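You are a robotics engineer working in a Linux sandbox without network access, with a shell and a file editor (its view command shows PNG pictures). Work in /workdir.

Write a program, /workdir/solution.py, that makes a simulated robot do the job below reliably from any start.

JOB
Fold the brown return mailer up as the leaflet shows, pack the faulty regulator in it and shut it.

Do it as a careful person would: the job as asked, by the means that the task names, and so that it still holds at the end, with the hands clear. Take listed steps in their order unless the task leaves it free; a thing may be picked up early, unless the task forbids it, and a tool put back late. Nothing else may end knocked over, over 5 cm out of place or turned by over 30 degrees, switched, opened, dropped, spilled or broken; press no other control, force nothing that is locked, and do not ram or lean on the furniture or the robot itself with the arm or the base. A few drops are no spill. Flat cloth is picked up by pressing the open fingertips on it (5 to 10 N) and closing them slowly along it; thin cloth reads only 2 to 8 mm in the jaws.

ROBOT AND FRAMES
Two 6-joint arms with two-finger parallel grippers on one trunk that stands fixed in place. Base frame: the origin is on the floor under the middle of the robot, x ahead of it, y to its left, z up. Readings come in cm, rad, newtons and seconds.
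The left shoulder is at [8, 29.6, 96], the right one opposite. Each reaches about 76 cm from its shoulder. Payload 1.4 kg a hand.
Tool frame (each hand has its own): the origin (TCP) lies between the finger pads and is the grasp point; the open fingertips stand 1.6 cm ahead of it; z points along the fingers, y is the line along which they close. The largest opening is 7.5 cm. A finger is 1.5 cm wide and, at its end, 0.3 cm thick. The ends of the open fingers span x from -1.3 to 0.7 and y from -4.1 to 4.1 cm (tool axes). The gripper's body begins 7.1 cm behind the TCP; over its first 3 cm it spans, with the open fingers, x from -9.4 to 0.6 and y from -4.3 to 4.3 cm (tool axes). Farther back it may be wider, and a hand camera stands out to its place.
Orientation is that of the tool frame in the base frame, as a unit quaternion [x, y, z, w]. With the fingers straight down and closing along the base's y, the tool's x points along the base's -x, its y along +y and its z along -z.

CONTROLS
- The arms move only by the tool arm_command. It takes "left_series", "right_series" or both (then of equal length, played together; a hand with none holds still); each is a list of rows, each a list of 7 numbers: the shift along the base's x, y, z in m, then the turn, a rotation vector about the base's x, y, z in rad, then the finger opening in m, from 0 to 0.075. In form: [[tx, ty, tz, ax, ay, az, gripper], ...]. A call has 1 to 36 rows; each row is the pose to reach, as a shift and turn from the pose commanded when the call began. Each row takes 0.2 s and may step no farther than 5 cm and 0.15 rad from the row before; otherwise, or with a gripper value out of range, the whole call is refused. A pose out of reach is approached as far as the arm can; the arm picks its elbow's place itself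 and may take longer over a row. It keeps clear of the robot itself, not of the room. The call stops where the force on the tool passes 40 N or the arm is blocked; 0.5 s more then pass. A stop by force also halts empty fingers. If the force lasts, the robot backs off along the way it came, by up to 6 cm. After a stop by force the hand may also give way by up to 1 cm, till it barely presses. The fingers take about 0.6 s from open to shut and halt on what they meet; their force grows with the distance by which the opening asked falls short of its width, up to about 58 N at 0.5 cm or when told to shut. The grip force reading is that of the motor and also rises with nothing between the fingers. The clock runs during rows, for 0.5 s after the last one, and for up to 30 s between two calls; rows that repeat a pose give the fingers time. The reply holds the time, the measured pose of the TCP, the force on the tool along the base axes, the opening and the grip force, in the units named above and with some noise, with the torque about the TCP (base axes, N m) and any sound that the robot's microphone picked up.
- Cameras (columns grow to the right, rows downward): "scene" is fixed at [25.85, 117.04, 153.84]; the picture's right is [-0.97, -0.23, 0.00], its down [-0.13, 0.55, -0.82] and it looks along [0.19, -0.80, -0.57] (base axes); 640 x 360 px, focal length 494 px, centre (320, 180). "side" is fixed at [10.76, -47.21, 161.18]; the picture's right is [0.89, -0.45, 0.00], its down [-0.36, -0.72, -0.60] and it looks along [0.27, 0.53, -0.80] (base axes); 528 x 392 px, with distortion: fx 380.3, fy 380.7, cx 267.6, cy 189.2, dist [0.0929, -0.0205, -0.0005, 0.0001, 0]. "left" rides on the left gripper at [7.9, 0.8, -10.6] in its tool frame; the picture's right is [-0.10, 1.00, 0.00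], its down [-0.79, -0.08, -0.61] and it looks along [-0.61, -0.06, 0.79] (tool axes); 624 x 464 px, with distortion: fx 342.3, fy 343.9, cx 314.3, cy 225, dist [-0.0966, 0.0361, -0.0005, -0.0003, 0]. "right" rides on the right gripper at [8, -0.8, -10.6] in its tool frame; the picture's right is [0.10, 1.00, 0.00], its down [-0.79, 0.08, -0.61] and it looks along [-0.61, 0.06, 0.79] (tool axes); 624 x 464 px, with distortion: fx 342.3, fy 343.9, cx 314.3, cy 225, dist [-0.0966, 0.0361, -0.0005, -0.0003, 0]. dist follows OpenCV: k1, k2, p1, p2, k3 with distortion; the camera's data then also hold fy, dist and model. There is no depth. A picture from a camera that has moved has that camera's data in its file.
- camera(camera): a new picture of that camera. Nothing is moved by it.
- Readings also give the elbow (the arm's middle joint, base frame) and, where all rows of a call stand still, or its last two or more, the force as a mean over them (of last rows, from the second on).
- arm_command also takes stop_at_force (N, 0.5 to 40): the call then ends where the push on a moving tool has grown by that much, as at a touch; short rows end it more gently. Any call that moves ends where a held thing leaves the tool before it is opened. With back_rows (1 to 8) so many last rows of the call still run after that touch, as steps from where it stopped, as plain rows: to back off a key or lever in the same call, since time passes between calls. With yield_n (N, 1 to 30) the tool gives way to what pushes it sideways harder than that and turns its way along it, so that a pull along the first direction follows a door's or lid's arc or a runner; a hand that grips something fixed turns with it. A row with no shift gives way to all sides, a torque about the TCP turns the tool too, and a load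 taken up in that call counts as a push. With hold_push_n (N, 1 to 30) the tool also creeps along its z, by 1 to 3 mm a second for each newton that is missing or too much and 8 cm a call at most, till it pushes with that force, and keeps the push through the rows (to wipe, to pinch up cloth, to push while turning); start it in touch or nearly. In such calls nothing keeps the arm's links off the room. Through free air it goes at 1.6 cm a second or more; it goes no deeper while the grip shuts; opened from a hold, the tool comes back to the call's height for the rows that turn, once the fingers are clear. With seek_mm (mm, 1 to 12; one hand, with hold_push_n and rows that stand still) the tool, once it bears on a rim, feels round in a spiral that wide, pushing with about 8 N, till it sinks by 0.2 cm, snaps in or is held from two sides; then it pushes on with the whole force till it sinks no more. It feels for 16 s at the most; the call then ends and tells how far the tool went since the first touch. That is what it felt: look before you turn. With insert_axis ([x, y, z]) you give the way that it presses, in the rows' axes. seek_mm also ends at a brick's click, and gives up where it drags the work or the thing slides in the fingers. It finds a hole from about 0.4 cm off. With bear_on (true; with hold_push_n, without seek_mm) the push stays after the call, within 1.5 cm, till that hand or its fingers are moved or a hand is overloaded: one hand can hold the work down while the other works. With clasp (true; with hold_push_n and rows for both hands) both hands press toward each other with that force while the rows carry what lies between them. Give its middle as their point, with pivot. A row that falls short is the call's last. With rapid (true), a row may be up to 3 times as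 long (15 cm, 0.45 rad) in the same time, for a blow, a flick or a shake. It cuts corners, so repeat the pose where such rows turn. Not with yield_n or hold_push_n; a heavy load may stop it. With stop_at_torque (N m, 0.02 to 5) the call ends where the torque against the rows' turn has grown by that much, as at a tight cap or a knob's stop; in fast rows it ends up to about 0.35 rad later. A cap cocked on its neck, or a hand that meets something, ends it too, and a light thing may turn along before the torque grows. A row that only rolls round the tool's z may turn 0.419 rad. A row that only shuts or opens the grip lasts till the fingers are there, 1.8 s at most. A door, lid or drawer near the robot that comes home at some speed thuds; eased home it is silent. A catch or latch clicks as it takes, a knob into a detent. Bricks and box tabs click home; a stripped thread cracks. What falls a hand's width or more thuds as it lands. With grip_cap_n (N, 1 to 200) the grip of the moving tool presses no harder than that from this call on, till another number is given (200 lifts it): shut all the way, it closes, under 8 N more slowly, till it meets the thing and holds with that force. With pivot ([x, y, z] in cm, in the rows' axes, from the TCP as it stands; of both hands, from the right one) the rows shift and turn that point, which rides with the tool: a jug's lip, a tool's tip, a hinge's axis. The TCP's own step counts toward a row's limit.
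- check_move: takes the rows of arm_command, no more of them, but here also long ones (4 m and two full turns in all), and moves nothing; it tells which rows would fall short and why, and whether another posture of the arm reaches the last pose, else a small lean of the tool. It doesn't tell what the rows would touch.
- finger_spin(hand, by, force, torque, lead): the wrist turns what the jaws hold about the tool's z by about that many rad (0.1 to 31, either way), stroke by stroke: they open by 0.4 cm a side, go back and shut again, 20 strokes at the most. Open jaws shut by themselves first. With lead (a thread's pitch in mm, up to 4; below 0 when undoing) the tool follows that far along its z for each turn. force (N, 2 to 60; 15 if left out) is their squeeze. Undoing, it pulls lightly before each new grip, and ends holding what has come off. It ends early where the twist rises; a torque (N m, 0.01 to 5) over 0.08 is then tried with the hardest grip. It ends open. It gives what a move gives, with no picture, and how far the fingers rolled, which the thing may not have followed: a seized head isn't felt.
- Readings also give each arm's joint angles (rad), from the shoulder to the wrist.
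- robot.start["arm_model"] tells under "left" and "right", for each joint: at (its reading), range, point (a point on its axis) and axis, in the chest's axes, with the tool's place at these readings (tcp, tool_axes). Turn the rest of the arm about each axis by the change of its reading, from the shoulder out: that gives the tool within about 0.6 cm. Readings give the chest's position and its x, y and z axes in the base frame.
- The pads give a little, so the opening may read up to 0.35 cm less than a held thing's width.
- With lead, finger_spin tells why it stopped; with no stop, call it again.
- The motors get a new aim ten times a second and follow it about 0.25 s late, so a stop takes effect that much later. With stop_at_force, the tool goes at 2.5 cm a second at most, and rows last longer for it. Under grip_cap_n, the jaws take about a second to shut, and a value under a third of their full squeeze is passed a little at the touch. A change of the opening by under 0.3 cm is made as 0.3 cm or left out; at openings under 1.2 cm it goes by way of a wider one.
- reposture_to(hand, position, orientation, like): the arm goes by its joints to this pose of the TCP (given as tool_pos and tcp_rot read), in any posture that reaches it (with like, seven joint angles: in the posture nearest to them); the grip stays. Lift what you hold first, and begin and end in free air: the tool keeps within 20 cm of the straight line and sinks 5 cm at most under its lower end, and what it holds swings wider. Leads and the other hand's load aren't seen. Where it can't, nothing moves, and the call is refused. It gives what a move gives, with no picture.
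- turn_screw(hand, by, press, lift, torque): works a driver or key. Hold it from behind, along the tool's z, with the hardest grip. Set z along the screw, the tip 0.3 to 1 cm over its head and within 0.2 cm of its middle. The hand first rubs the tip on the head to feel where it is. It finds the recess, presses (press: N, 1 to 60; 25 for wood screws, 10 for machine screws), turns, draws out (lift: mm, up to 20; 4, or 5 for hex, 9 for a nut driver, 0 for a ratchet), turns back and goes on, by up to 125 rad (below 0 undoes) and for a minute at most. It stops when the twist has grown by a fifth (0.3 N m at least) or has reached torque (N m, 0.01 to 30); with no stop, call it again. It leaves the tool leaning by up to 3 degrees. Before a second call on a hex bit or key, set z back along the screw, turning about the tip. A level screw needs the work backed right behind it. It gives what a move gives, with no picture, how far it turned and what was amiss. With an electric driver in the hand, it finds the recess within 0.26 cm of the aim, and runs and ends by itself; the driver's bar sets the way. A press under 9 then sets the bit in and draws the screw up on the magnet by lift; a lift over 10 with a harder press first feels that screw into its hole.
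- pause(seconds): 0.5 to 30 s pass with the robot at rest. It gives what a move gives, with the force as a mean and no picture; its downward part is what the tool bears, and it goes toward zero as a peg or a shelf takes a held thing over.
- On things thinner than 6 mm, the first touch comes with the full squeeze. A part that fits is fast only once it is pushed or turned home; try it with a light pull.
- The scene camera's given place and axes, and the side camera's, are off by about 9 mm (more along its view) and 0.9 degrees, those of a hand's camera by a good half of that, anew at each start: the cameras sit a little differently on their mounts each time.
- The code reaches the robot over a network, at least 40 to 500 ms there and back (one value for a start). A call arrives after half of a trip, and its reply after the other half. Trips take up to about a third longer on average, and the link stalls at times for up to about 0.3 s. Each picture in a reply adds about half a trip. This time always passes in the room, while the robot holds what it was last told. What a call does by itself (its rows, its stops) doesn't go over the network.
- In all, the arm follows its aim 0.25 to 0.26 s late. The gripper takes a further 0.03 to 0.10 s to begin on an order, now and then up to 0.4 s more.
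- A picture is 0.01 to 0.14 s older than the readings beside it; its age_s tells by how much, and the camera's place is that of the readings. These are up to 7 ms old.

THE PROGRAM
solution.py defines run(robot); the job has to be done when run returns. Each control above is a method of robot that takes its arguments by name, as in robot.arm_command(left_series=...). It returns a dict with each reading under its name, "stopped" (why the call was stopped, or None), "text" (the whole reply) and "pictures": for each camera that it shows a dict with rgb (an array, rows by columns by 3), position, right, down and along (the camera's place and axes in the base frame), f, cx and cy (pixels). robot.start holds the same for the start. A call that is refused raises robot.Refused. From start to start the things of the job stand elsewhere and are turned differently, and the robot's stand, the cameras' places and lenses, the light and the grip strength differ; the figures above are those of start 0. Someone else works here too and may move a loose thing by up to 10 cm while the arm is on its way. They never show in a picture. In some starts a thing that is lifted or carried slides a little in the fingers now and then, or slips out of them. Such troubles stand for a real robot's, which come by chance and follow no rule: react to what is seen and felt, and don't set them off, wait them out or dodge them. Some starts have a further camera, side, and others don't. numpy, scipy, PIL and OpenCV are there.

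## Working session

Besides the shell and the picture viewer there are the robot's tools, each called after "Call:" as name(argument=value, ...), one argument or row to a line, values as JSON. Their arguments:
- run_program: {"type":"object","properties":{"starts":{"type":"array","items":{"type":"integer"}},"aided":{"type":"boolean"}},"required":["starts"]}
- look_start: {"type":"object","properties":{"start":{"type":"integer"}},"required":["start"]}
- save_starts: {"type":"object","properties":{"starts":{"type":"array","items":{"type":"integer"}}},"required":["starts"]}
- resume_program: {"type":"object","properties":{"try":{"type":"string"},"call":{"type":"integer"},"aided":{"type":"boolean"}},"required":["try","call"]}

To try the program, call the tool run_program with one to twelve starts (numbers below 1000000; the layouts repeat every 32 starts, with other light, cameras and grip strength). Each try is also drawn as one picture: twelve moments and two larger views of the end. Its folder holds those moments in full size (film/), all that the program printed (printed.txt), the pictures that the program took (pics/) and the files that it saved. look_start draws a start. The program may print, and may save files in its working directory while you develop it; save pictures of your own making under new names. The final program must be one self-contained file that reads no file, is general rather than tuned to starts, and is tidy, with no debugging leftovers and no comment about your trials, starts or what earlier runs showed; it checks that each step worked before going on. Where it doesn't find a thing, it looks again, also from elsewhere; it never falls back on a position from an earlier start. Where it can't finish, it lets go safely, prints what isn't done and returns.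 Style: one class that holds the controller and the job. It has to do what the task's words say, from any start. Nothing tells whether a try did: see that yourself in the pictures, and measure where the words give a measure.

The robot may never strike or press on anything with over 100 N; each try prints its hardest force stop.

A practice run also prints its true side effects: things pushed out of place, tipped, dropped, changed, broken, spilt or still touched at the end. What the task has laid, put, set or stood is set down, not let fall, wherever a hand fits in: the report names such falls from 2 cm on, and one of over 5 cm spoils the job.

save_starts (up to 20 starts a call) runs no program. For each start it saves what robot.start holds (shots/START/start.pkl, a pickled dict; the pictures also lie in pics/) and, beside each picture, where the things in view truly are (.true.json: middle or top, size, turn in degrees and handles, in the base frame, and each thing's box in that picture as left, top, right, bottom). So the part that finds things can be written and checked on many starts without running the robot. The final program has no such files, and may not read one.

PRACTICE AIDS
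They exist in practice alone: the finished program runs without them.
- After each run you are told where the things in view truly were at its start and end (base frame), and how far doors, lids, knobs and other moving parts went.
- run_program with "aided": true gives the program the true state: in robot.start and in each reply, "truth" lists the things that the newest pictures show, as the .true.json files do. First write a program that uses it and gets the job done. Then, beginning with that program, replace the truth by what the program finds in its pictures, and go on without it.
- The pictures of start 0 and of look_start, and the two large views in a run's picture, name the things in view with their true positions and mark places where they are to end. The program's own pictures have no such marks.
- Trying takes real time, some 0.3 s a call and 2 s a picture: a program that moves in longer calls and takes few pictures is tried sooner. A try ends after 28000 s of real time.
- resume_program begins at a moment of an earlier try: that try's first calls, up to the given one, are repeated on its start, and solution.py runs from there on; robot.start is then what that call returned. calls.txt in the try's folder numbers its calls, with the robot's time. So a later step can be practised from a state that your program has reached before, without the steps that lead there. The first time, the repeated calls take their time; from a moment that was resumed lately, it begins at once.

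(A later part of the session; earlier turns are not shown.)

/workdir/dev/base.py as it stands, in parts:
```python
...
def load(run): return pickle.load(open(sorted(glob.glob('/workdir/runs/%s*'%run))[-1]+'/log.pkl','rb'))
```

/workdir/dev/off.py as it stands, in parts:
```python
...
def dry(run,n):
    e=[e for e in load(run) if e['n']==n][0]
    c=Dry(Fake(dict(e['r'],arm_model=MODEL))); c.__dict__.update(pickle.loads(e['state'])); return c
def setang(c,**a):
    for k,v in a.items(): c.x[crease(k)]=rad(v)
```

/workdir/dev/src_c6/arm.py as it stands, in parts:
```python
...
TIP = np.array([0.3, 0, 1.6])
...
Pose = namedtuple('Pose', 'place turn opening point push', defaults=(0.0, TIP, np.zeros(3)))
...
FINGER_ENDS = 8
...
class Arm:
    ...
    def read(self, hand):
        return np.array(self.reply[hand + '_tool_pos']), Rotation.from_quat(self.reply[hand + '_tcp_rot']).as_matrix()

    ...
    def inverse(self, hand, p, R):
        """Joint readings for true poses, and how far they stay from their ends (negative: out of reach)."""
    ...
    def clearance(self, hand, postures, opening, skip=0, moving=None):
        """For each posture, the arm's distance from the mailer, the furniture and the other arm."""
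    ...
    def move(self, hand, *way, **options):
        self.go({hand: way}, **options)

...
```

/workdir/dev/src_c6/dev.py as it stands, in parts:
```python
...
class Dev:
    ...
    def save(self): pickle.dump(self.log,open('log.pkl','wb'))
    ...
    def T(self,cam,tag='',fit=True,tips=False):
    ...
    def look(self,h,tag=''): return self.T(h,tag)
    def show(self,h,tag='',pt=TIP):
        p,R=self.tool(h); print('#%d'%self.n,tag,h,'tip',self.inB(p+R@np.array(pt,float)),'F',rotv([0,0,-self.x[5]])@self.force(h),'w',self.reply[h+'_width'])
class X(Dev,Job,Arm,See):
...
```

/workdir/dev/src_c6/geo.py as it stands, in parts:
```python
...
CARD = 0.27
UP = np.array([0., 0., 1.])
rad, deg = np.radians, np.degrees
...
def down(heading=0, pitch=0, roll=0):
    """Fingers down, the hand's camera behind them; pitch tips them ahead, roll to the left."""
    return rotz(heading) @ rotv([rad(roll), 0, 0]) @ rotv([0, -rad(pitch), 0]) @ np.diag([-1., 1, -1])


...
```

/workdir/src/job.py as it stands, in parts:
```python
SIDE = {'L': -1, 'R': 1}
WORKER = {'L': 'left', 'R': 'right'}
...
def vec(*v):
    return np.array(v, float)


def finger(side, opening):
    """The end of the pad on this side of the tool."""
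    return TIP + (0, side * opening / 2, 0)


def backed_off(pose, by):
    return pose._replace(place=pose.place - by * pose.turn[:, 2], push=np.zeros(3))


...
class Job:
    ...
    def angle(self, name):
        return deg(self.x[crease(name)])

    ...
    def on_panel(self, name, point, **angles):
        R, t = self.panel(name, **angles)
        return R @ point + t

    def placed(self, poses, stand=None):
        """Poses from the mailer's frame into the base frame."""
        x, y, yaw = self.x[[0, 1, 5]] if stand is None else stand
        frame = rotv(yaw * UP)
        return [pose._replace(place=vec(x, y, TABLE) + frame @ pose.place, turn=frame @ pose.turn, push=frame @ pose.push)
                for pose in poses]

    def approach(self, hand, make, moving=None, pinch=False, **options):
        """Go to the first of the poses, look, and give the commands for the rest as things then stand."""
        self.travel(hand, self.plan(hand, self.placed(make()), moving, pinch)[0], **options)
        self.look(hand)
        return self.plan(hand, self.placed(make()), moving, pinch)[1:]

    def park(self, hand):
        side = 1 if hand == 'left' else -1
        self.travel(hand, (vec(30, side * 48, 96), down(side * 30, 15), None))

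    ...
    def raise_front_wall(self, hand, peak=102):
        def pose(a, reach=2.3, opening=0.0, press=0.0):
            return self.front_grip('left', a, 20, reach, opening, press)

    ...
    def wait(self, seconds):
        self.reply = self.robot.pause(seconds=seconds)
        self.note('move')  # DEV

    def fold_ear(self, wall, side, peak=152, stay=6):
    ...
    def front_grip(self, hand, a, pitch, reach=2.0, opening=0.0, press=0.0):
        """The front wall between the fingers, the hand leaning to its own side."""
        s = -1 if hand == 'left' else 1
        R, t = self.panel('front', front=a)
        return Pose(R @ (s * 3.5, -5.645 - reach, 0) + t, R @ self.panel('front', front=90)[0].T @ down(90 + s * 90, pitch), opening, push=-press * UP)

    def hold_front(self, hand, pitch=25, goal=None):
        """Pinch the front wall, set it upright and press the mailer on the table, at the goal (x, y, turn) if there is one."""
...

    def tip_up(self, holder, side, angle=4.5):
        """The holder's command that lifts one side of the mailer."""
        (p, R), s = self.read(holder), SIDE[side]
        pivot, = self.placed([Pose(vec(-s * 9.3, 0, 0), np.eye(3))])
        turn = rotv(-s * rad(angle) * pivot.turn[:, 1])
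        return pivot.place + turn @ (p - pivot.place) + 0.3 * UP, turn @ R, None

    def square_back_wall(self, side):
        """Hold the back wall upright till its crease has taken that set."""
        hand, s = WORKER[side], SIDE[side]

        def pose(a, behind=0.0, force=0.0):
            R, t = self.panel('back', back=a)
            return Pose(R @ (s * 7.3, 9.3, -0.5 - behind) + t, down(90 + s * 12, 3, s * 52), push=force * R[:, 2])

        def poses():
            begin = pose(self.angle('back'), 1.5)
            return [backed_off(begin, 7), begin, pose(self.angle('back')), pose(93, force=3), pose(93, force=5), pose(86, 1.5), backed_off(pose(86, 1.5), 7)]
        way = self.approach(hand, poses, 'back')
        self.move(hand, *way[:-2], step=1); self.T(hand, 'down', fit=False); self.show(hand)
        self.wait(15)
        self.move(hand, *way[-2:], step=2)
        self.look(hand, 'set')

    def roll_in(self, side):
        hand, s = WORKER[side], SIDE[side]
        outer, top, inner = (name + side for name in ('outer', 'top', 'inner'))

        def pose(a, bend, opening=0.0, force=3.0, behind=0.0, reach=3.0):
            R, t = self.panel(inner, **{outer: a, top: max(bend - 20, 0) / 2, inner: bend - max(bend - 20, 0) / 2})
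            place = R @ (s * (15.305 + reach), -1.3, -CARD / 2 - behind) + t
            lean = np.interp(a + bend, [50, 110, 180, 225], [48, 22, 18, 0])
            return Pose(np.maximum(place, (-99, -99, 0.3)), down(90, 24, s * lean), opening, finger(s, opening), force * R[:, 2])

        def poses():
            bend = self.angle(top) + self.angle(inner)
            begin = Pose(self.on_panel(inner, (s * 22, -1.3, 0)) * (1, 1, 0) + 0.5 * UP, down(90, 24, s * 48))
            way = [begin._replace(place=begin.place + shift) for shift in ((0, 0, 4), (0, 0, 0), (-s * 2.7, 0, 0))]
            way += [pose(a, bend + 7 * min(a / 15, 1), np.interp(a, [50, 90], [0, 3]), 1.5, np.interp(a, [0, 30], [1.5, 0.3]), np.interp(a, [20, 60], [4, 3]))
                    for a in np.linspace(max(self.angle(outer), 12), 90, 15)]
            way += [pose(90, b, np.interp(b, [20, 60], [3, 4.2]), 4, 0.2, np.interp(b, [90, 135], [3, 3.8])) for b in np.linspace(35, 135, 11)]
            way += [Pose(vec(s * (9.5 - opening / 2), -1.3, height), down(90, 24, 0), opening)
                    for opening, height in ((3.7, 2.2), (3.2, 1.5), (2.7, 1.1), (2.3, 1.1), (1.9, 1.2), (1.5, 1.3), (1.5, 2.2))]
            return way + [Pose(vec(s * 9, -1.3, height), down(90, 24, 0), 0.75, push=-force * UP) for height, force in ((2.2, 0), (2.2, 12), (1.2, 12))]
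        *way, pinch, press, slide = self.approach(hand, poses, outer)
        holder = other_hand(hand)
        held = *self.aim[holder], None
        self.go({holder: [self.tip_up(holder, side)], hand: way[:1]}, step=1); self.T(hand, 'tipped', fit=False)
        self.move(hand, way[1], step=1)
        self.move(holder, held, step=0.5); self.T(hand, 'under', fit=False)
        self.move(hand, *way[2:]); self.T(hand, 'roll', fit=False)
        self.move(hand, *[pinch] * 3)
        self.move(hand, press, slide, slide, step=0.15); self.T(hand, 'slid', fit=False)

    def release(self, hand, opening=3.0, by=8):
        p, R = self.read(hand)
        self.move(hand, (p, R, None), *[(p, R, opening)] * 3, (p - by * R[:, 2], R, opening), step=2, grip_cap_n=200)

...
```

```bash
cd /workdir; cat src/see.py src/dev.py dev/i3.py dev/i1.py dev/b.py dev/off.py
```

```text
PLAY_SIZE = rad(np.array([.15, .15, .15, .4, .5, .5]))
FINGER_CORNER = np.array([[0.7, -3.87, 1.4], [0.7, 3.87, 1.4]])


def colour_maps(rgb):
    """How brown and how bright each pixel is, and where the dark grippers are."""
    smooth = cv2.GaussianBlur(rgb.astype(np.float32), (0, 0), 0.7) + 6
    brown, bright = np.log(smooth[..., 0] / smooth[..., 2]), np.log(smooth.mean(2))
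    level = np.percentile(bright, 85)
    grey = np.median(brown[(bright > level - 0.3) & (brown < np.percentile(brown[bright > level - 0.3], 20) + 0.1)])
    dark = ((bright < level - 0.72) & (brown < grey + 0.22)) | (bright < level - 1.45)
    dark = cv2.morphologyEx(dark.astype(np.uint8), cv2.MORPH_OPEN, np.ones((7, 7), np.uint8))
    return brown - grey, bright - level, cv2.dilate(dark, np.ones((5, 5), np.uint8)).astype(np.float32)


def find_fingertip(rgb, pixel, reach=36, zoom=4):
    """The topmost point of the dark finger near this pixel, if the ground behind it is bright."""
    u, v = np.round(pixel).astype(int)
    patch = rgb[v - reach:v + reach + 10, u - reach:u + reach, 0].astype(np.float32)
    patch = cv2.resize(patch, None, fx=zoom, fy=zoom, interpolation=cv2.INTER_CUBIC)
    ground, finger = np.median(patch[:reach * zoom // 2]), np.percentile(patch[-10 * zoom:], 15)
    if ground < finger * 1.6 + 15:
        return None
    mask = (patch < (ground + finger) / 2).astype(np.uint8)
    mask = cv2.morphologyEx(mask, cv2.MORPH_OPEN, cv2.getStructuringElement(cv2.MORPH_ELLIPSE, (15, 15)))
    count, labels, stats, _ = cv2.connectedComponentsWithStats(mask)
    if count < 2:
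        return None
    ys, xs = np.nonzero(labels == 1 + stats[1:, 4].argmax())
    if ys.min() < 2:
        return None
    return np.array([xs[ys < ys.min() + 3 * zoom].mean() + .5, ys.min()]) / zoom - .5 + (u - reach, v - reach)


class See:
    def start_estimate(self):
        self.x = np.zeros(STATES)
        spread = np.full(STATES, rad(0.1))
        self.x[2], spread[:3] = TABLE + CARD / 2, 0.05
        for hand in HANDS:
            spread[OFFSET[hand]], spread[PLAY[hand]] = rad(np.array([.6, .6, .8, 2, 2, 2])), PLAY_SIZE
            spread[MOUNT[hand]] = [.3, .3, .3, .008, .008, .008]
        self.P = np.diag(spread ** 2)
        self.seen_from = {hand: self.joints(hand) for hand in HANDS}

    def expect(self, index, value, spread):
        """Forget what was known of these states and take a new guess."""
        index = np.atleast_1d(np.arange(STATES)[index])
        self.P[index, :] = self.P[:, index] = 0
        self.P[index, index] = np.square(spread)
        if value is not None:
            self.x[index] = value

    def view(self, hand, pic, x):
        """Turn and place of a hand's camera, and its shift and turn for each state."""
        (R, t), (p0, R0), (p1, R1) = given_view(pic), self.read(hand), self.tool(hand, x)
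        mount = x[MOUNT[hand]]
        t = p1 + R1 @ (R0.T @ (t - p0) + mount[:3])
        _, _, axes, points = self.forward(hand, self.joints(hand) + self.misreading(hand, x))
        J = np.zeros((6, STATES))
        J[:, OFFSET[hand]] = J[:, PLAY[hand]] = np.vstack([np.cross(axes, t - points).T, axes.T])
        J[:, MOUNT[hand]] = np.kron(np.eye(2), R1)
        return (R1 @ rotv(mount[3:]) @ R0.T @ R, t), J

    def edge_model(self, pic, view, frames):
        """The edges that should show: panel, point on the blank, way across in the picture, and what lies either side."""
        count = len(RIM_PANEL)
        panel, face = np.tile(RIM_PANEL, 2), np.repeat([1., -1.], count)
        local, outward = np.tile(RIM_POINT, (2, 1)) + face[:, None] * UP * CARD / 2, np.tile(RIM_NORMAL, (2, 1))
        point, out = carry(frames, panel, local), carry(frames, panel, outward, False)
        normal = frames[0][panel, :, 2] * face[:, None]
        sight = unit(view[1] - point)
        face_shows, cut_shows = (normal * sight).sum(1), (out * sight).sum(1)
        pixel = project(pic, view, point)
        height, width = pic['rgb'].shape[:2]
        depth = (point - view[1]) @ view[0][:, 2]
        cut_width = cut_shows * CARD * pic['f'] / np.maximum(depth, 1)
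        keep = ((face_shows > 0.08) & ((cut_width < 0.7) | (cut_width > 1.5))) | ((face_shows <= 0.08) & (cut_width > 0.7))
        keep &= (depth > 3) & (np.abs(pixel - (width / 2, height / 2)) < (width / 2 - 4, height / 2 - 4)).all(1)
        panel, local, point, out, normal, pixel, face_shows, cut_width = (
            a[keep] for a in (panel, local, point, out, normal, pixel, face_shows, cut_width))
        along = project(pic, view, point + 0.02 * np.cross(normal, out)) - pixel
        across = unit(along[:, ::-1] * (1, -1) + 1e-12)
        inward = np.where(face_shows[:, None] > 0.08, out, normal)
        across *= np.sign(((pixel - project(pic, view, point - 0.02 * inward)) * across).sum(1))[:, None]
        hits = cast(frames, view[1], point - view[1])
        hits[np.arange(len(panel)), panel] = np.inf
        seen = hits.min(1, initial=np.inf) > 0.995
        rim = (face_shows > 0.08) & (cut_width > 1.5)
        on_card = np.zeros(len(panel), bool)
        if len(panel):
            for reach in (1.5, 4):
                on_card |= np.isfinite(cast(frames, view[1], rays_of(pic, view, pixel + reach * across)).min(1))
        # kind 0: face | table, 1: face | cut, 2: cut | table, 3: cut | card, 4: face | card
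        kind = np.where(rim, 1, np.where(face_shows > 0.08, 4 * on_card, 2 + on_card))
        return panel[seen], local[seen], pixel[seen], across[seen], kind[seen]

    def edge_rows(self, pic, view, J_view, frames, x, panel, local, across):
        """The edges' pixels, and how far each state moves them across."""
        point = carry(frames, panel, local)
        pixel = project(pic, view, point)
        slope = np.stack([((project(pic, view, point + e * 1e-3) - pixel) * across).sum(1) for e in np.eye(3)], 1) * 1e3
        J = -np.c_[slope, np.cross(point - view[1], slope)] @ J_view
        J[:, POSE] = np.c_[slope, np.cross(point - x[:3], slope)]
        every = np.arange(1, len(PANELS))
        axes, pivots = carry(frames, every, AXIS[1:], False), carry(frames, every, PIVOT[1:])
        J[:, CREASES] = CHAIN[panel] * (np.cross(axes, point[:, None] - pivots) * slope[:, None]).sum(2)
        return pixel, J

    def edge_strength(self, maps, pixel, across, kind, offsets):
        """How much the picture looks like each edge at these offsets across it (0 to 1), and where it is hidden."""
        def sample(image, shift):
            at = (pixel[:, None] + (offsets + shift)[None, :, None] * across[:, None]).astype(np.float32)
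            return cv2.remap(image, at[..., 0], at[..., 1], cv2.INTER_LINEAR, borderMode=cv2.BORDER_REPLICATE)
        brown, bright, hidden = maps
        fades = sample(brown, -1.5) - sample(brown, 1.5)
        lightens = sample(bright, 1.2) - sample(bright, -1.2)
        bare = np.clip((0.4 - sample(brown, 3.5)) / 0.15, 0, 1)
        card = np.clip((sample(brown, -3) - 0.15) / 0.15, 0, 1)
        strength = np.choose(kind[:, None], [fades / 0.25 * bare * card, -lightens / 0.4 * card,
                                             (lightens / 0.5 + np.maximum(fades, 0) / 0.6) * bare,
                                             lightens / 0.4, np.abs(lightens) / 0.2])
        hidden = np.maximum(sample(hidden, -2), sample(hidden, 2)) > 0.1
        return np.where(hidden, 0, np.tanh(np.maximum(strength, 0))), hidden

    def fit(self, hand, pic, maps, x, rounds=(24, 16, 10, 6, 4, 3, 3)):
        """Pull the estimate, beginning at x, onto the picture's edges."""
        x, prior = x.copy(), np.linalg.inv(self.P)
        information = prior
        for widest in rounds:
            (view, J_view), frames = self.view(hand, pic, x), panel_frames(x)
            panel, local, pixel, across, kind = self.edge_model(pic, view, frames)
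            if len(panel) < 5:
                return x, information, 0
            _, J = self.edge_rows(pic, view, J_view, frames, x, panel, local, across)
            reach = np.clip(3 * np.sqrt(((J @ self.P) * J).sum(1)), 3, widest)
            offsets = np.arange(-widest - .5, widest + .6, 0.5)
            strength, _ = self.edge_strength(maps, pixel, across, kind, offsets)
            a, b, c = strength[:, :-2], strength[:, 1:-1], strength[:, 2:]
            peak = np.where((b >= a) & (b > c) & (b > 0.2) & (np.abs(offsets[1:-1]) <= reach[:, None]), b, 0)
            where = offsets[1:-1] + 0.25 * np.clip((a - c) / np.minimum(a - 2 * b + c, -1e-6), -1, 1)
            change = np.zeros(STATES)
            for share in (0.6, 0.4, 0.3, 0.25):
                width = np.maximum(reach * share, 0.9)
                miss = where - (J @ change)[:, None]
                vote = peak ** 2 * np.exp(-0.5 * (miss / width[:, None]) ** 2)
                total = vote.sum(1) + 1e-9
                weight = total / (total + 0.15) / (1.6 * width) ** 2
                information = prior + J.T @ (J * weight[:, None])
                change = np.linalg.solve(information, J.T @ (weight * (vote * where).sum(1) / total) - prior @ (x - self.x))
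            x += change
        return x, information, (total / (total + 0.15)).sum()

    def seat_camera(self, hand, pic):
        """Refine the camera's seat by where the open fingertips show."""
        def pixels(x):
            p, R = self.tool(hand, x)
            return project(pic, self.view(hand, pic, x)[0], p + FINGER_CORNER @ R.T)
        expected = pixels(self.x)
        found = [find_fingertip(pic['rgb'], pixel) for pixel in expected]
        if any(tip is None for tip in found):
            return False
        H = np.zeros((4, STATES))
        for i in range(STATES)[MOUNT[hand]]:
            H[:, i] = (pixels(self.x + 1e-4 * np.eye(STATES)[i]) - expected).ravel() / 1e-4
        miss, S = (np.array(found) - expected).ravel(), H @ self.P @ H.T + 1.5 ** 2 * np.eye(4)
        if miss @ np.linalg.solve(S, miss) > 20:
            return False
        gain = np.linalg.solve(S, H @ self.P).T
        self.x, self.P = self.x + gain @ miss, self.P - gain @ H @ self.P
        return True

    def moved_on(self, hand):
        """The joints' play is only partly what it was at the last look."""
        q = self.joints(hand)
        kept = np.ones(STATES)
        kept[PLAY[hand]] = 0.85 * np.exp(-np.linalg.norm(q - self.seen_from[hand]) / 0.8)
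        self.seen_from[hand] = q
        self.x, self.P = self.x * kept, self.P * np.outer(kept, kept)
        self.P[PLAY[hand], PLAY[hand]] += np.diag((1 - kept[PLAY[hand]] ** 2) * PLAY_SIZE ** 2)

import pickle
np.set_printoptions(precision=2, suppress=True, linewidth=170)
TRUE={'front wall':'front','back wall':'back','lid':'lid','tuck flap':'tuck'}
for _w,_s in (('left','L'),('right','R')):
    TRUE.update({_w+' outer wall':'outer'+_s,_w+' wall top':'top'+_s,_w+' inner wall':'inner'+_s,_w+' lid wing':'wing'+_s,_w+' front ear':'frontear'+_s,_w+' back ear':'backear'+_s})
def true_state(truth):
    ang={TRUE[t['name'][20:]]:t['now'] for t in truth or [] if 'now' in t and t['name'][20:] in TRUE}
    m=[t for t in truth or [] if t['name']=='brown return mailer']; pose=None
    if m:
        pose=np.r_[m[0]['centre'],m[0]['yaw'],m[0]['tilt']]
        if m[0]['tilt']==0:
            ys=[]
            for t in truth:
                k=TRUE.get(t['name'][20:])
                if k in('outerL','outerR','front','back') or (k in('topL','topR','innerL','innerR','lid','tuck')):
                    a=AXIS[PANEL[k]]; ys.append(wrap(deg(np.arctan2(t['axis'][1],t['axis'][0])-np.arctan2(a[1],a[0]))-pose[3]))
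            if ys: pose[3]+=np.clip(np.median(ys),-.5,.5)
    return pose,ang
class Dev:
    n=0; last={}; truth=None; use_truth=False
    def start_dev(self):
        self.log=[]
        if 'RESUME' in globals():
            self.__dict__.update(pickle.loads(RESUME))
    def note(self,kind,**kw):
        self.n+=1; r=self.reply
        extra=[l for l in r['text'].split('\n') if not l.startswith(('left_','right_','clock','chest')) and 'joints allow' not in l and 'stops so far' not in l] if kind=='move' else []
        if extra: print('  #%d'%self.n,[l[:110] for l in extra])
        st={k:v for k,v in self.__dict__.items() if k not in('log','robot','reply','arm')}
        self.log.append(dict(kind=kind,n=self.n,state=pickle.dumps(st),r={k:v for k,v in r.items() if k not in('pictures','arm_model')},**kw))
    def restate(self):
        self.log[-1]['state']=pickle.dumps({k:v for k,v in self.__dict__.items() if k not in('log','robot','reply','arm')})
    def save(self): pickle.dump(self.log,open('log.pkl','wb'))
    def pic(self,cam,tag=''):
        r=self.robot.camera(camera=cam); self.truth=r.get('truth')
        if 'left_tool_pos' in r: self.reply=r
        self.note('pic',tag=tag,cam=cam,pic=r['pictures'][cam],truth=self.truth)
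        return r['pictures'][cam]
    def take_truth(self):
        pose,ang=true_state(self.truth)
        if pose is not None:
            self.expect([0,1,2,5],[pose[0],pose[1],max(pose[2],74.135),rad(pose[3])],[.04,.04,.04,rad(.25)])
            self.expect([3,4],0,rad(.1+pose[4]))
        for k,v in ang.items(): self.expect(crease(k),rad(v),rad(.2))
    def T(self,cam,tag='',fit=True,tips=False):
        "picture, truth into the estimate, calibrate"
        pic=self.pic(cam,tag); self.take_truth(); s=''
        if cam in HANDS and fit:
            self.moved_on(cam)
            if tips: s+='tips %s '%self.seat_camera(cam,pic)
            p0=self.tool(cam)[0]
            self.x,I,n=self.fit(cam,pic,colour_maps(pic['rgb']),self.x,(40,30,24,16,10,6,4,3,3)); self.P=np.linalg.inv(I)
            s+='n%d %.1f'%(n,np.linalg.norm(self.tool(cam)[0]-p0))
        self.restate(); pose,ang=true_state(self.truth)
        print('#%d'%self.n,tag,cam[0],pose is not None and '(%.1f %.1f %.0f%s)'%(*pose[[0,1,3]],' t%d'%pose[4] if pose[4] else ''),' '.join('%s %.0f'%(k,ang[k]) for k in PANEL if k in ang and abs(ang[k]-self.last.get(k,0))>1.5),s); self.last=dict(self.last,**{k:v for k,v in ang.items() if abs(v-self.last.get(k,0))>1.5}); self.restate()
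        return ang
    def B(self,x,y,z=0): return np.r_[self.x[:2],TABLE]+rotv([0,0,self.x[5]])@[x,y,z]
    def Bv(self,*v): return rotv([0,0,self.x[5]])@np.array(v,float)
    def inB(self,p): return rotv([0,0,-self.x[5]])@(p-np.r_[self.x[:2],TABLE])
    def D(self,heading=0,pitch=0,roll=0): return down(deg(self.x[5])+heading,pitch,roll)
    def W(self,h,p,R,g=None,pt=TIP,F=None):
        return (*self.aim_for(h,self.B(*p),R,np.array(pt,float),None if F is None else self.Bv(*F)),g)
    def mv(self,h,*way,**kw): return self.go({h:list(way)},**kw)
    def look(self,h,tag=''): return self.T(h,tag)
    def show(self,h,tag='',pt=TIP):
        p,R=self.tool(h); print('#%d'%self.n,tag,h,'tip',self.inB(p+R@np.array(pt,float)),'F',rotv([0,0,-self.x[5]])@self.force(h),'w',self.reply[h+'_width'])
class X(Dev,Job,Arm,See):
    def __init__(self,robot):
        self.start_arms(robot); self.start_estimate(); self.start_dev()
def run(robot):
    c=X(robot)
    try:
        c.park('left'); c.raise_front_wall('right'); c.park('right')
        c.hold_front('left',25,vec(41,14,rad(-90)))
        c.fold_ear('front','R'); c.fold_ear('back','R'); c.park('right'); c.release('left',3.5); c.park('left')
        c.hold_front('right'); c.fold_ear('front','L'); c.fold_ear('back','L'); c.square_back_wall('L'); c.roll_in('L')
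        c.release('right',3.5); c.look('right'); c.roll_in('R')
    except Hitch as e: print('HITCH',e)
    finally: c.save()
def run(robot):
    c=X(robot)
    try:
        c.let_go('left'); c.hold_front('left',45); c.fold_tuck()
        c.start_wing('R'); c.fold_wing('R'); c.park('right'); c.release('left',3.5); c.park('left')
        c.hold_front('right',35); c.start_wing('L'); c.fold_wing('L'); c.park('left'); c.release('right',3.5); c.park('right'); c.T('scene')
        c.back_stop('R'); c.shut_lid('left'); c.let_go('right'); c.park('left'); c.park('right'); c.wait(10); c.T('scene')
    except Hitch as e: print('HITCH',e)
    finally: c.save()
"""b.py exp.py [RUN CALL]: build solution.py from src + experiment, optionally with the state of an earlier try"""
import sys,pickle,glob
d=pickle.load(open('/workdir/shots/0/start.pkl','rb'))
src='MODEL=%r\n'%d['arm_model']
if len(sys.argv)>2:
    r=sorted(glob.glob('/workdir/runs/%s*'%sys.argv[2]))[-1]
    e=[e for e in pickle.load(open(r+'/log.pkl','rb')) if e['n']==int(sys.argv[3])][0]
    src+='RESUME=%r\n'%e['state']; print(r,e['kind'],e['r']['clock'])
src+=''.join(open('/workdir/src/'+f).read()+'\n' for f in ['geo.py','arm.py','see.py','job.py','dev.py'])+open('/workdir/dev/'+sys.argv[1]).read()
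compile(src,'s','exec'); open('/workdir/solution.py','w').write(src)
"""offline dry run of an experiment from a logged state: prints the planner's verdicts only"""
exec(open('/workdir/dev/base.py').read())
class Dry(X):
    def T(self,*a,**k): pass
    def show(self,*a,**k): pass
    def wait(self,s): pass
    adrift=property(lambda s:set(),lambda s,v:None)
    def note(self,*a,**k): pass
    def go(self,ways,**k):
        for h,w in ways.items():
            p,R,g=self.rows(h,w,3,.13)[-1]; self.aim[h]=p,R; self.opening[h]=g
            q=self.inverse(h,p,R)[0]+self.x[OFFSET[h]]
            self.reply[h+'_tool_pos']=p; self.reply[h+'_tcp_rot']=Rotation.from_matrix(R).as_quat(); self.reply[h+'_joint angles']=np.insert(q,2,0)
    def plan(self,h,poses,moving=None,*a,**k):
        try: return X.plan(self,h,poses,moving,*a,**k)
        finally: print('  plan',h,moving,len(poses),'tilt %.0f margin %.2f gap %.1f'%self.planned)
def dry(run,n):
    e=[e for e in load(run) if e['n']==n][0]
    c=Dry(Fake(dict(e['r'],arm_model=MODEL))); c.__dict__.update(pickle.loads(e['state'])); return c
def setang(c,**a):
    for k,v in a.items(): c.x[crease(k)]=rad(v)
```

```bash
cd /workdir; cat dev/base.py; cat > dev/t1.py <<'E'
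exec(open('/workdir/dev/off.py').read())
c=dry('030',46)
print(c.x[:6],c.angle('front'),c.angle('back'))
for pitch in (10,20,30,40,50):
  for x0 in (-3.5,0):
    out=[]
    for a in (35,40,45,50,60,75,90,102):
        p=c.front_grip('left',a,pitch,2.3); p=p._replace(place=p.place+(x0+3.5,0,0))
        p,=c.placed([p])
        q,m=c.inverse('right',p.place-p.turn@TIP,p.turn)
        out.append('%d:%.2f/%.1f'%(a,m,c.clearance('right',q[None],4,FINGER_ENDS,'front')[0]))
    print(pitch,x0,*out, deg(q).round())
E
python3 dev/t1.py
```

```text
import pickle,sys,glob
_d=pickle.load(open('/workdir/shots/0/start.pkl','rb')); MODEL=_d['arm_model']
for _f in ['geo.py','arm.py','see.py','job.py','dev.py']: exec(open('/workdir/src/'+_f).read())
class Fake:
    def __init__(s,d): s.start=d
def offline(start=0): return X(Fake(pickle.load(open('/workdir/shots/%d/start.pkl'%start,'rb'))))
def load(run): return pickle.load(open(sorted(glob.glob('/workdir/runs/%s*'%run))[-1]+'/log.pkl','rb'))
[43.89 16.   74.13  0.   -0.   -0.03] 20.3 89.41946829819211
10 -3.5 35:0.96/1.4 40:1.03/2.2 45:1.10/2.9 50:1.15/3.6 60:1.17/5.0 75:0.81/6.6 90:-0.00/4.5 102:-0.75/3.7 [ 52.  84.  13.  87. 107.  55.]
10 0 35:0.93/1.4 40:1.00/2.2 45:1.07/2.9 50:1.13/3.6 60:1.10/5.0 75:0.46/6.6 90:-0.36/6.1 102:-1.11/5.2 [ 49.  84.  13.  86. 107.  52.]
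20 -3.5 35:0.83/1.3 40:0.99/2.1 45:1.04/2.8 50:1.07/3.6 60:1.11/4.8 75:1.10/6.4 90:0.42/4.5 102:-0.32/1.6 [ 55.  84.  13.  82. 114.  56.]
20 0 35:0.94/1.3 40:1.04/2.1 45:1.08/2.8 50:1.11/3.6 60:1.16/4.9 75:0.91/6.4 90:0.11/4.6 102:-0.63/3.1 [ 52.  84.  13.  80. 114.  53.]
30 -3.5 35:0.63/1.1 40:0.78/1.9 45:0.93/2.6 50:1.01/3.3 60:1.06/4.6 75:1.10/6.1 90:0.79/4.6 102:0.08/0.3 [ 57.  75.  31.  67. 123.  56.]
30 0 35:0.73/1.1 40:0.87/1.9 45:1.01/2.6 50:1.05/3.3 60:1.11/4.6 75:1.16/6.1 90:0.53/4.5 102:-0.17/1.0 [ 54.  84.  13.  74. 122.  52.]
40 -3.5 35:0.46/0.8 40:0.60/1.6 45:0.75/2.2 50:0.89/2.9 60:1.03/4.1 75:1.08/4.8 90:0.93/4.7 102:0.46/1.7 [ 60.  65.  54.  48. 131.  55.]
40 0 35:0.55/0.8 40:0.68/1.6 45:0.81/2.2 50:0.95/2.9 60:1.08/4.1 75:1.12/4.8 90:0.90/4.7 102:0.25/0.7 [ 57.  71.  43.  51. 130.  51.]
50 -3.5 35:0.33/0.5 40:0.46/0.9 45:0.59/1.2 50:0.72/1.5 60:0.98/1.9 75:0.90/2.3 90:0.77/2.2 102:0.67/2.1 [ 63.  61.  67.  33. 140.  52.]
50 0 35:0.40/0.5 40:0.52/0.9 45:0.64/1.2 50:0.77/1.5 60:1.01/1.9 75:0.95/2.2 90:0.80/2.2 102:0.65/1.9 [ 59.  64.  61.  32. 138.  47.]
```

```bash
cd /workdir; python3 - <<'E'
s=open('src/job.py').read()
s=s.replace("return self.front_grip('left', a, 20, reach, opening, press)","return self.front_grip('left', a, 32, reach, opening, press)")
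open('src/job.py','w').write(s)
E
cat > dev/t1.py <<'E'
exec(open('/workdir/dev/off.py').read())
c=dry('030',46)
p=c.front_grip('left',40,32,2.3); print(p.place,p.turn)
c.park('left'); c.raise_front_wall('right'); c.park('right')
setang(c,front=58)
c.hold_front('left',25,vec(41,14,rad(-90)))
c.fold_ear('front','R'); c.fold_ear('back','R'); c.park('right'); c.release('left',3.5); c.park('left')
setang(c,frontearR=80,backearR=85)
c.hold_front('right'); c.fold_ear('front','L'); c.fold_ear('back','L'); c.square_back_wall('L')
setang(c,frontearL=80,backearL=85)
c.roll_in('L')
E
python3 dev/t1.py
```

```text
[-3.5  -7.41  1.61] [[-0.85  0.    0.53]
 [ 0.41  0.64  0.65]
 [-0.34  0.77 -0.55]]
  plan right front 27 tilt 0 margin 0.16 gap 0.4
  plan right front 27 tilt 0 margin 0.16 gap 0.4
  plan left floor 25 tilt 0 margin 0.55 gap 4.7
  plan left floor 25 tilt 0 margin 0.55 gap 4.7
  plan right frontearR 20 tilt 4 margin 0.62 gap 0.6
  plan right frontearR 20 tilt 4 margin 0.62 gap 0.6
  plan right backearR 20 tilt 0 margin 0.71 gap 0.5
  plan right backearR 20 tilt 0 margin 0.71 gap 0.5
  plan right front 11 tilt 0 margin 0.74 gap 4.4
  plan right front 11 tilt 0 margin 0.74 gap 4.4
  plan left frontearL 20 tilt 4 margin 0.58 gap 0.6
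  plan left frontearL 20 tilt 4 margin 0.58 gap 0.6
  plan left backearL 20 tilt 0 margin 0.25 gap 0.5
  plan left backearL 20 tilt 0 margin 0.25 gap 0.5
  plan left back 7 tilt 8 margin 0.13 gap 5.8
  plan left back 7 tilt 8 margin 0.13 gap 5.8
  plan left outerL 39 tilt 4 margin 0.63 gap 0.4
  plan left outerL 39 tilt 4 margin 0.63 gap 0.4
```

```bash
cd /workdir; python3 dev/b.py i3.py 030 46
```

```text
/workdir/runs/030_start21 pic 91.0
```

Call:
resume_program(
  try="030_start21",
  call=46,
  aided=true,
)

```text
start 21: the program ran to its end; ended at 258 s after 63 calls; force stops 1, the hardest at 40 N; side effects: rp mailer front is still touched; picture: runs/054_start21/film.png
truly, at the start (base frame, cm): brown return mailer middle [44.0, 16.5, 74.1], turned -2.0 degrees; faulty regulator middle [47.3, -27.8, 76.0], turned 5.0 degrees; brown return mailer inside top [44.0, 16.9, 74.3], turned -2.0 degrees; brown return mailer left front ear middle [32.3, 8.6, 74.1], turned to -0.0 degrees (shut 90.0, open 0.0); brown return mailer front wall middle [43.8, 8.2, 74.1], turned to 0.0 degrees (shut 90.0, open 0.0); brown return mailer left lid wing middle [34.3, 33.3, 74.1], turned to 0.0 degrees (shut 90.0, open 0.0); regulator tray middle [46.9, -27.8, 74.7], turned 5.0 degrees; brown return mailer left outer wall middle [32.0, 16.8, 74.1], turned to -0.0 degrees (shut 90.0, open 0.0); brown return mailer left wall top middle [29.0, 16.9, 74.1], turned to 0.0 degrees (shut 90.0, open 0.0); brown return mailer tuck flap middle [44.6, 40.7, 74.1], turned to -0.0 degrees (shut 90.0, open 0.0); brown return mailer left inner wall middle [26.1, 17.0, 74.1], turned to 0.0 degrees (shut 90.0, open 0.0); brown return mailer left back ear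 middle [32.8, 25.0, 74.1], turned to 0.0 degrees (shut 90.0, open 0.0); brown return mailer right front ear middle [55.2, 8.0, 74.1], turned to -0.0 degrees (shut 90.0, open 0.0); brown return mailer lid middle [44.4, 32.9, 74.1], turned to -0.0 degrees (shut 90.0, open 0.0); brown return mailer back wall middle [44.2, 24.8, 74.1], turned to -0.0 degrees (shut 90.0, open 0.0); brown return mailer right outer wall middle [56.0, 16.2, 74.1], turned to -0.0 degrees (shut 90.0, open 0.0)
truly, at the end (base frame, cm): brown return mailer middle [42.3, 13.4, 74.7], turned -93.0 degrees; faulty regulator middle [47.3, -27.8, 76.0], turned 5.0 degrees; brown return mailer inside top [42.7, 13.4, 74.9], turned -93.0 degrees; brown return mailer left inner wall middle [43.1, 31.3, 75.8], turned to -0.0 degrees (shut 90.0, open 0.0); brown return mailer front wall middle [36.6, 13.5, 77.4], turned to 90.1 degrees (shut 90.0, open 0.0); brown return mailer right front ear middle [38.7, 4.6, 76.7], turned to 94.1 degrees (shut 90.0, open 0.0); brown return mailer left wall top middle [43.0, 28.3, 75.6], turned to -0.0 degrees (shut 90.0, open 0.0); brown return mailer left outer wall middle [42.8, 25.4, 75.4], turned to 0.1 degrees (shut 90.0, open 0.0); brown return mailer right back ear middle [45.1, 4.0, 76.8], turned to 88.0 degrees (shut 90.0, open 0.0); brown return mailer right outer wall middle [41.7, 1.4, 74.2], turned to 3.3 degrees (shut 90.0, open 0.0); brown return mailer back wall middle [48.0, 13.0, 77.4], turned to 88.0 degrees (shut 90.0, open 0.0); brown return mailer left front ear middle [39.5, 22.2, 77.7], turned to 95.1 degrees (shut 90.0, open 0.0); brown return mailer right wall top middle [41.5, -1.5, 74.2], turned to 0.0 degrees (shut 90.0, open 0.0);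 brown return mailer left back ear middle [46.0, 22.0, 77.8], turned to 92.0 degrees (shut 90.0, open 0.0); brown return mailer lid middle [48.3, 12.5, 85.5], turned to -0.4 degrees (shut 90.0, open 0.0); brown return mailer right lid wing middle [47.8, 2.4, 85.0], turned to 0.4 degrees (shut 90.0, open 0.0)
truly, parts that move: brown return mailer left front ear turns from 90 (shut) to 0 (open) degrees: -0 at the start, -0 to 161.6 on the way, 95.1 at the end; brown return mailer front wall turns from 90 (shut) to 0 (open) degrees: 0 at the start, 0 to 98.1 on the way, 90.1 at the end; brown return mailer left lid wing turns from 90 (shut) to 0 (open) degrees: 0 at the start, 0 to 14.9 on the way, 3.9 at the end; brown return mailer left outer wall turns from 90 (shut) to 0 (open) degrees: -0 at the start, -0 to 1 on the way, 0.1 at the end; brown return mailer left wall top turns from 90 (shut) to 0 (open) degrees: 0 at the start, 0 to 0 on the way, -0 at the end; brown return mailer tuck flap turns from 90 (shut) to 0 (open) degrees: -0 at the start, -0 to 30.1 on the way, 17.7 at the end; brown return mailer left inner wall turns from 90 (shut) to 0 (open) degrees: 0 at the start, 0 to 0 on the way, -0 at the end; brown return mailer left back ear turns from 90 (shut) to 0 (open) degrees: 0 at the start, -59.8 to 156.2 on the way, 92 at the end
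   resync left [-0.14 -0.02  0.02]
   resync right [0.03 0.02 0.08]
#51  r (43.9 16.0 -2) front 20 back 89 tuck 18 backearL -32 n88 0.1
#53 pinch r (44.0 16.8 -2) front 42 back 84 backearR -32 
#53  right tip [-3.44 -7.89  2.03] F [ 0.08 -1.9   4.  ] w 0.26
#56 peak r (44.2 17.3 -2) front 98 
#58 set r (44.3 17.3 -1) front 57 n121 0.2
#61  l (44.3 17.3 -1)  n108 0.4
#63 front left tip [-3.52 -5.43  1.96] F [ 1.4  3.1 10.2] w 0.22
#65  r (41.4 14.2 -89) front 91 n127 0.1
#68 peak r (41.4 14.2 -89) frontearR 160 
#70 set r (41.4 14.2 -89) frontearR 94 n154 0.1
#72  r (41.4 14.2 -89)  n62 0.2
#75 peak r (41.4 14.2 -89) back 79 backearR 150 
#77 set r (41.4 14.2 -89) backearR 88 n120 0.2
#82  r (42.2 14.2 -91) front 57 n126 0.3
#83 front right tip [ 3.57 -5.77  1.87] F [ 2.33 -2.68 14.6 ] w 0.22
#85  l (42.2 14.2 -90) front 90 n131 0.3
#88 peak l (42.2 14.2 -90) frontearL 162 backearL -29 
#90 set l (42.2 14.2 -90) frontearL 95 n149 0.1
#92  l (42.2 14.2 -90)  n58 0.4
#95 peak l (42.2 14.2 -90) back 75 backearL 156 
#97 set l (42.2 14.2 -90) backearL 92 n131 0.3
#99  l (42.2 14.2 -90)  n85 0.2
#101 down l (42.5 13.5 -94) back 92 wingL 15 
#101  left tip [-9.22  4.22  3.32] F [-6.92 -2.79 -0.3 ] w 0.0
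#104 set l (42.5 13.4 -94) back 88 wingL 4 n98 0.1
#106  l (42.5 13.4 -94)  n132 0.2
#108 tipped l (42.2 13.4 -93 t3) outerR 3 
  #109 ['stopped in row 3 (left hand): the force on the tool passed its limit at 40 N (the readings are from after the ']
HITCH stopped in row 3 (left hand): the force on the tool passed its limit at 40 N (the readings are from after the stop); the commanded pose is now the measured one
```

```bash
cd /workdir; cat dev/mont.py dev/st.py; python3 dev/mont.py 054 3 520 101 104 108; grep -n "" runs/054_start21/calls.txt | tail -8 | cut -c1-250
```

```text
import sys,glob,os,pickle
from PIL import Image, ImageDraw
# usage: mont.py run cols width n1 n2 a-b ...   (call numbers of pictures; none = all)
run=sys.argv[1]; cols=int(sys.argv[2]); W=int(sys.argv[3])
d=sorted(glob.glob(f'/workdir/runs/{run}*'))[-1]
L=[e for e in pickle.load(open(d+'/log.pkl','rb')) if e['kind']=='pic']
if len(sys.argv)>4:
    want=[]
    for a in sys.argv[4:]:
        if '-' in a: lo,hi=map(int,a.split('-')); want+=range(lo,hi+1)
        else: want.append(int(a))
    L=[e for e in L if e['n'] in want]
Hh=int(W*464/624)
im=Image.new('RGB',(W*cols,Hh*((len(L)+cols-1)//cols)))
for i,e in enumerate(L):
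    a=Image.fromarray(e['pic']['rgb']); k=min(W/a.width,Hh/a.height); a=a.resize((int(a.width*k),int(a.height*k)),Image.LANCZOS)
    ImageDraw.Draw(a).text((4,4),'%d %s %s'%(e['n'],e['cam'],e['tag']),fill='yellow',stroke_width=1,stroke_fill='black'); im.paste(a,(i%cols*W,i//cols*Hh))
im.save('/workdir/dev/m.png'); print(len(L),im.size)
exec(open('/workdir/dev/base.py').read())
L=load(sys.argv[1]); c=offline(21)
for n in map(int,sys.argv[2:]):
    e=[e for e in L if e['n']==n][0]; c.__dict__.update(pickle.loads(e['state'])); c.reply=e['r']; B=rotv([0,0,-c.x[5]])
    for h in HANDS:
        p,R=c.tool(h); print(n,h,'tip',c.inB(p+R@TIP),'z',B@R[:,2],'x',B@R[:,0],'F',B@c.force(h),'w',e['r'][h+'_width'],e['r'][h+'_grip_force'])
3 (1560, 386)
102:102 249.6 s pause
103:103 251.4 s arm_command
104:104 251.5 s camera
105:105 253.8 s arm_command
106:106 253.9 s camera
107:107 256.3 s arm_command
108:108 256.4 s camera
109:109 257.8 s arm_command
```

View /workdir/runs/054_start21/film.png

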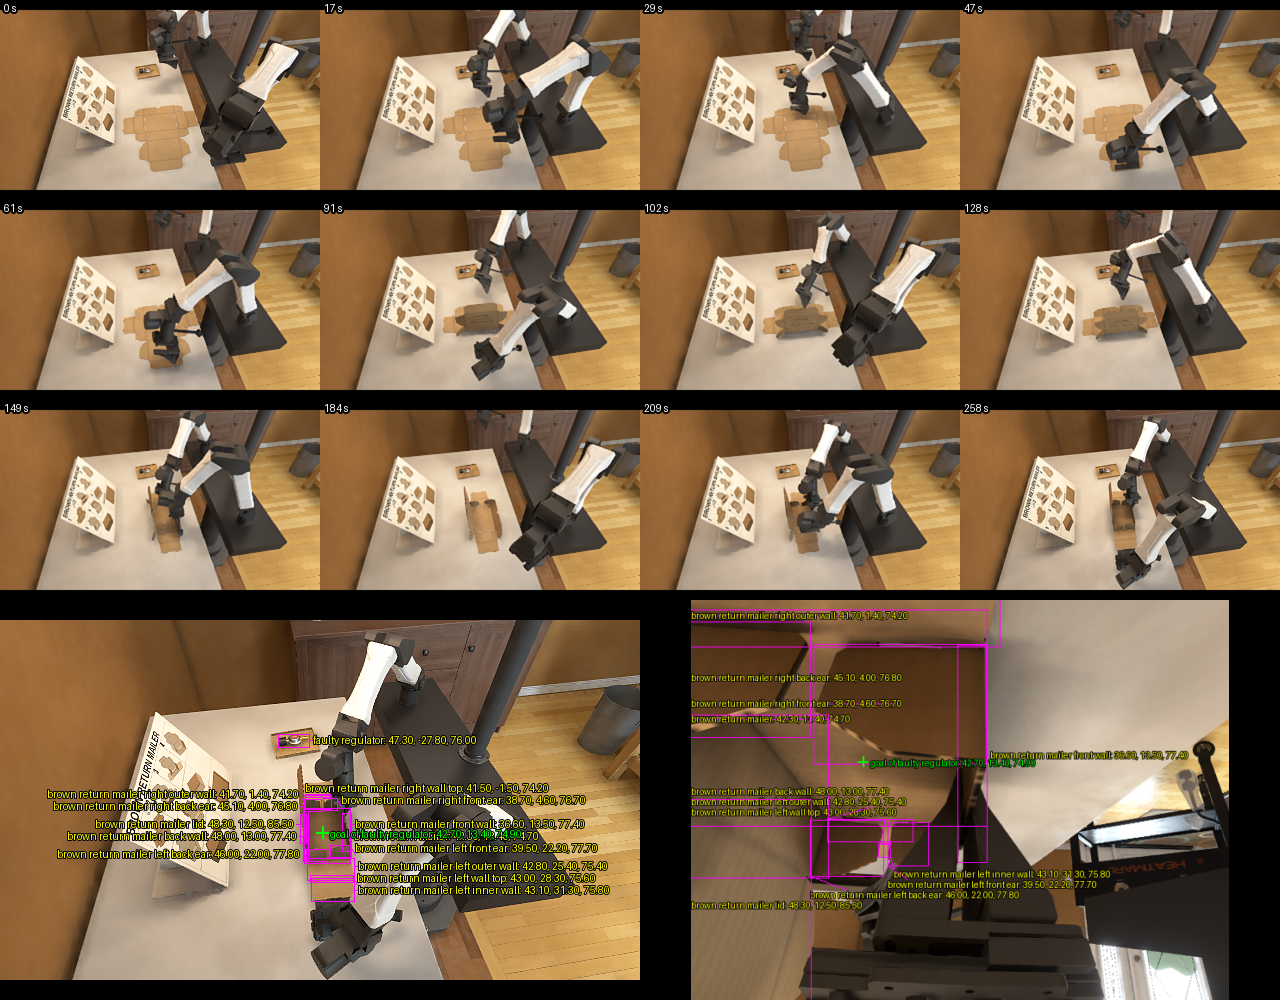

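```bash
cd /workdir; python3 dev/st.py 054 101 106 108 109; python3 - <<'E'
exec(open('/workdir/dev/base.py').read())
L=load('054'); print([e for e in L if e['n']==109][0]['r']['text'][:900])
E
```

```text
101 left tip [-9.22  4.22  3.32] z [ 0.71 -0.01 -0.7 ] x [-0.13 -0.99 -0.11] F [-6.92 -2.79 -0.3 ] w 0.0 40.9
101 right tip [ 3.44 -6.01  1.87] z [-0.42 -0.04 -0.91] x [ 0.91  0.02 -0.42] F [ 2.72 -0.21 14.9 ] w 0.22 56.1
106 left tip [-21.86  -1.76   4.22] z [ 0.68  0.4  -0.62] x [ 0.3  -0.92 -0.26] F [-3.04  3.4  -3.  ] w 0.0 40.3
106 right tip [ 3.42 -5.99  1.85] z [-0.41 -0.04 -0.91] x [ 0.91  0.01 -0.42] F [ 3.46  0.64 16.1 ] w 0.22 55.8
108 left tip [-22.1   -0.85   0.52] z [ 0.68  0.39 -0.62] x [ 0.29 -0.92 -0.27] F [ 3.3  -3.73  3.6 ] w 0.0 41.0
108 right tip [ 3.51 -5.61  2.57] z [-0.48 -0.02 -0.88] x [ 0.88 -0.   -0.48] F [-4.59  3.56 -1.5 ] w 0.22 55.9
109 left tip [-20.57  -0.53   0.39] z [ 0.67  0.4  -0.62] x [ 0.29 -0.92 -0.28] F [ 0.9  -1.86  1.9 ] w 0.0 41.3
109 right tip [ 3.55 -5.59  2.52] z [-0.48 -0.02 -0.88] x [ 0.88 -0.   -0.48] F [-0.79 -0.24  1.  ] w 0.22 55.8
clock: 257.8
left_tool_pos: [42.49, 35.18, 75.35]
left_tcp_rot: [-0.059, 0.9, -0.391, 0.181]
left_contact_force: [-1.9, -0.8, 1.9]
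left_moment: [-0.01, -0.04, 0.03]
left_width: 0.0
left_grip_force: 41.3
left_joint angles: [-0.475, 0.85, 0.0, 1.815, 0.445, 0.679, -0.328]
left_elbow: [25.38, 40.0, 113.39]
right_tool_pos: [36.46, 9.78, 78.37]
right_tcp_rot: [-0.655, 0.718, 0.165, 0.17]
right_contact_force: [-0.2, 0.8, 1.0]
right_moment: [-0.05, -0.08, -0.02]
right_width: 0.22
right_grip_force: 55.8
right_joint angles: [0.869, 0.848, 0.0, 1.433, 0.466, 1.29, -0.553]
right_elbow: [20.1, -13.31, 113.39]
left joints allow a turn about the tool's z of: [1.745, -2.443]
chest position: [0.01, -0.01, 95.99]
chest axes: [[1.0, 0.0, 0.0], [0.0, 1.0, 0.0], [0.0, 0.0, 1.0]]
stops so far: 1, the hardest at 40 N
stopped in row 3 (left hand): the force on the tool passed its limit at 40 N (the readings ar
```

View /workdir/dev/m.png

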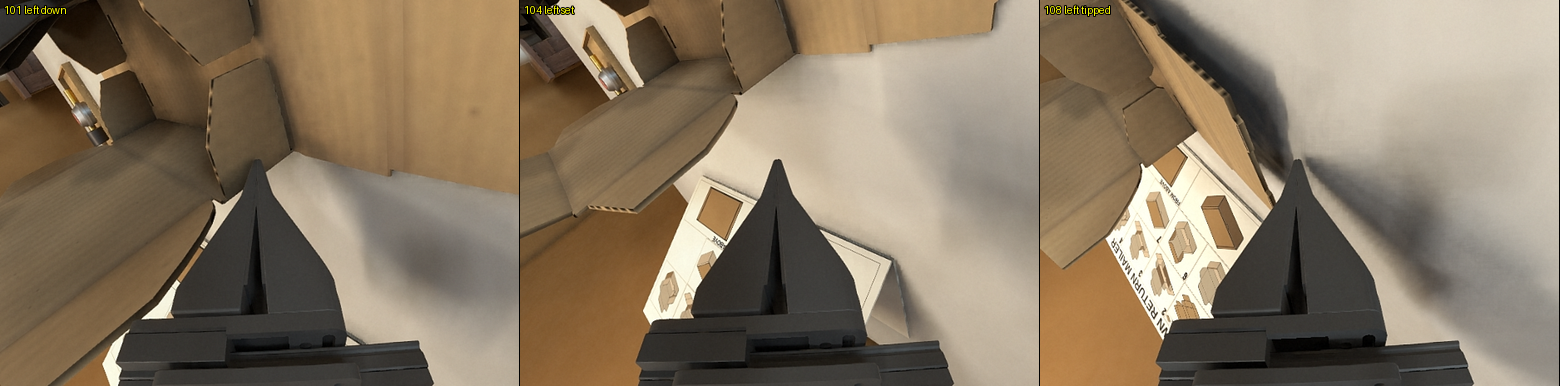

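```bash
cd /workdir; python3 - <<'E'
s=open('src/job.py').read()
a=s.index("    def square_back_wall"); b=s.index("    def roll_in")
s=s[:a]+'''    def square_back_wall(self, side):
        """Nudge the back wall upright, with one finger behind the lid's wing."""
        hand, s = WORKER[side], SIDE[side]

        def pose(a, behind=0.0):
            place = self.on_panel('wing' + side, (s * 8.8, 16, -CARD / 2 - behind), back=a)
            return Pose(place, down(90 + s * 90, 60), 6.0, finger(-s, 6.0))

        def poses():
            begin, end = pose(self.angle('back'), 2), pose(88, 2)
            return [backed_off(begin, 8), begin, pose(self.angle('back')), pose(95), end, backed_off(end, 8)]
        way = self.approach(hand, poses, 'back')
        self.move(hand, *way[:-2], step=1.5); self.T(hand, 'down', fit=False); self.show(hand)
        self.wait(5)
        self.move(hand, *way[-2:], step=2)
        self.look(hand, 'set')

'''+s[b:]
s=s.replace("def tip_up(self, holder, side, angle=4.5)","def tip_up(self, holder, side, angle=7.5)")
s=s.replace("* (1, 1, 0) + 0.5 * UP, down(90, 24, s * 48))","* (1, 1, 0) + 1.2 * UP, down(90, 24, s * 48))")
s=s.replace("np.maximum(place, (-99, -99, 0.3))","np.maximum(place, (-99, -99, 1.2))")
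open('src/job.py','w').write(s)
E
cat > dev/i4.py <<'E'
def run(robot):
    c=X(robot)
    try:
        c.square_back_wall('L'); c.roll_in('L')
        c.release('right',3.5); c.look('right'); c.roll_in('R')
    except Hitch as e: print('HITCH',e)
    finally: c.save()
E
python3 dev/b.py i4.py 054 97
```

```text
/workdir/runs/054_start21 pic 227.3
```

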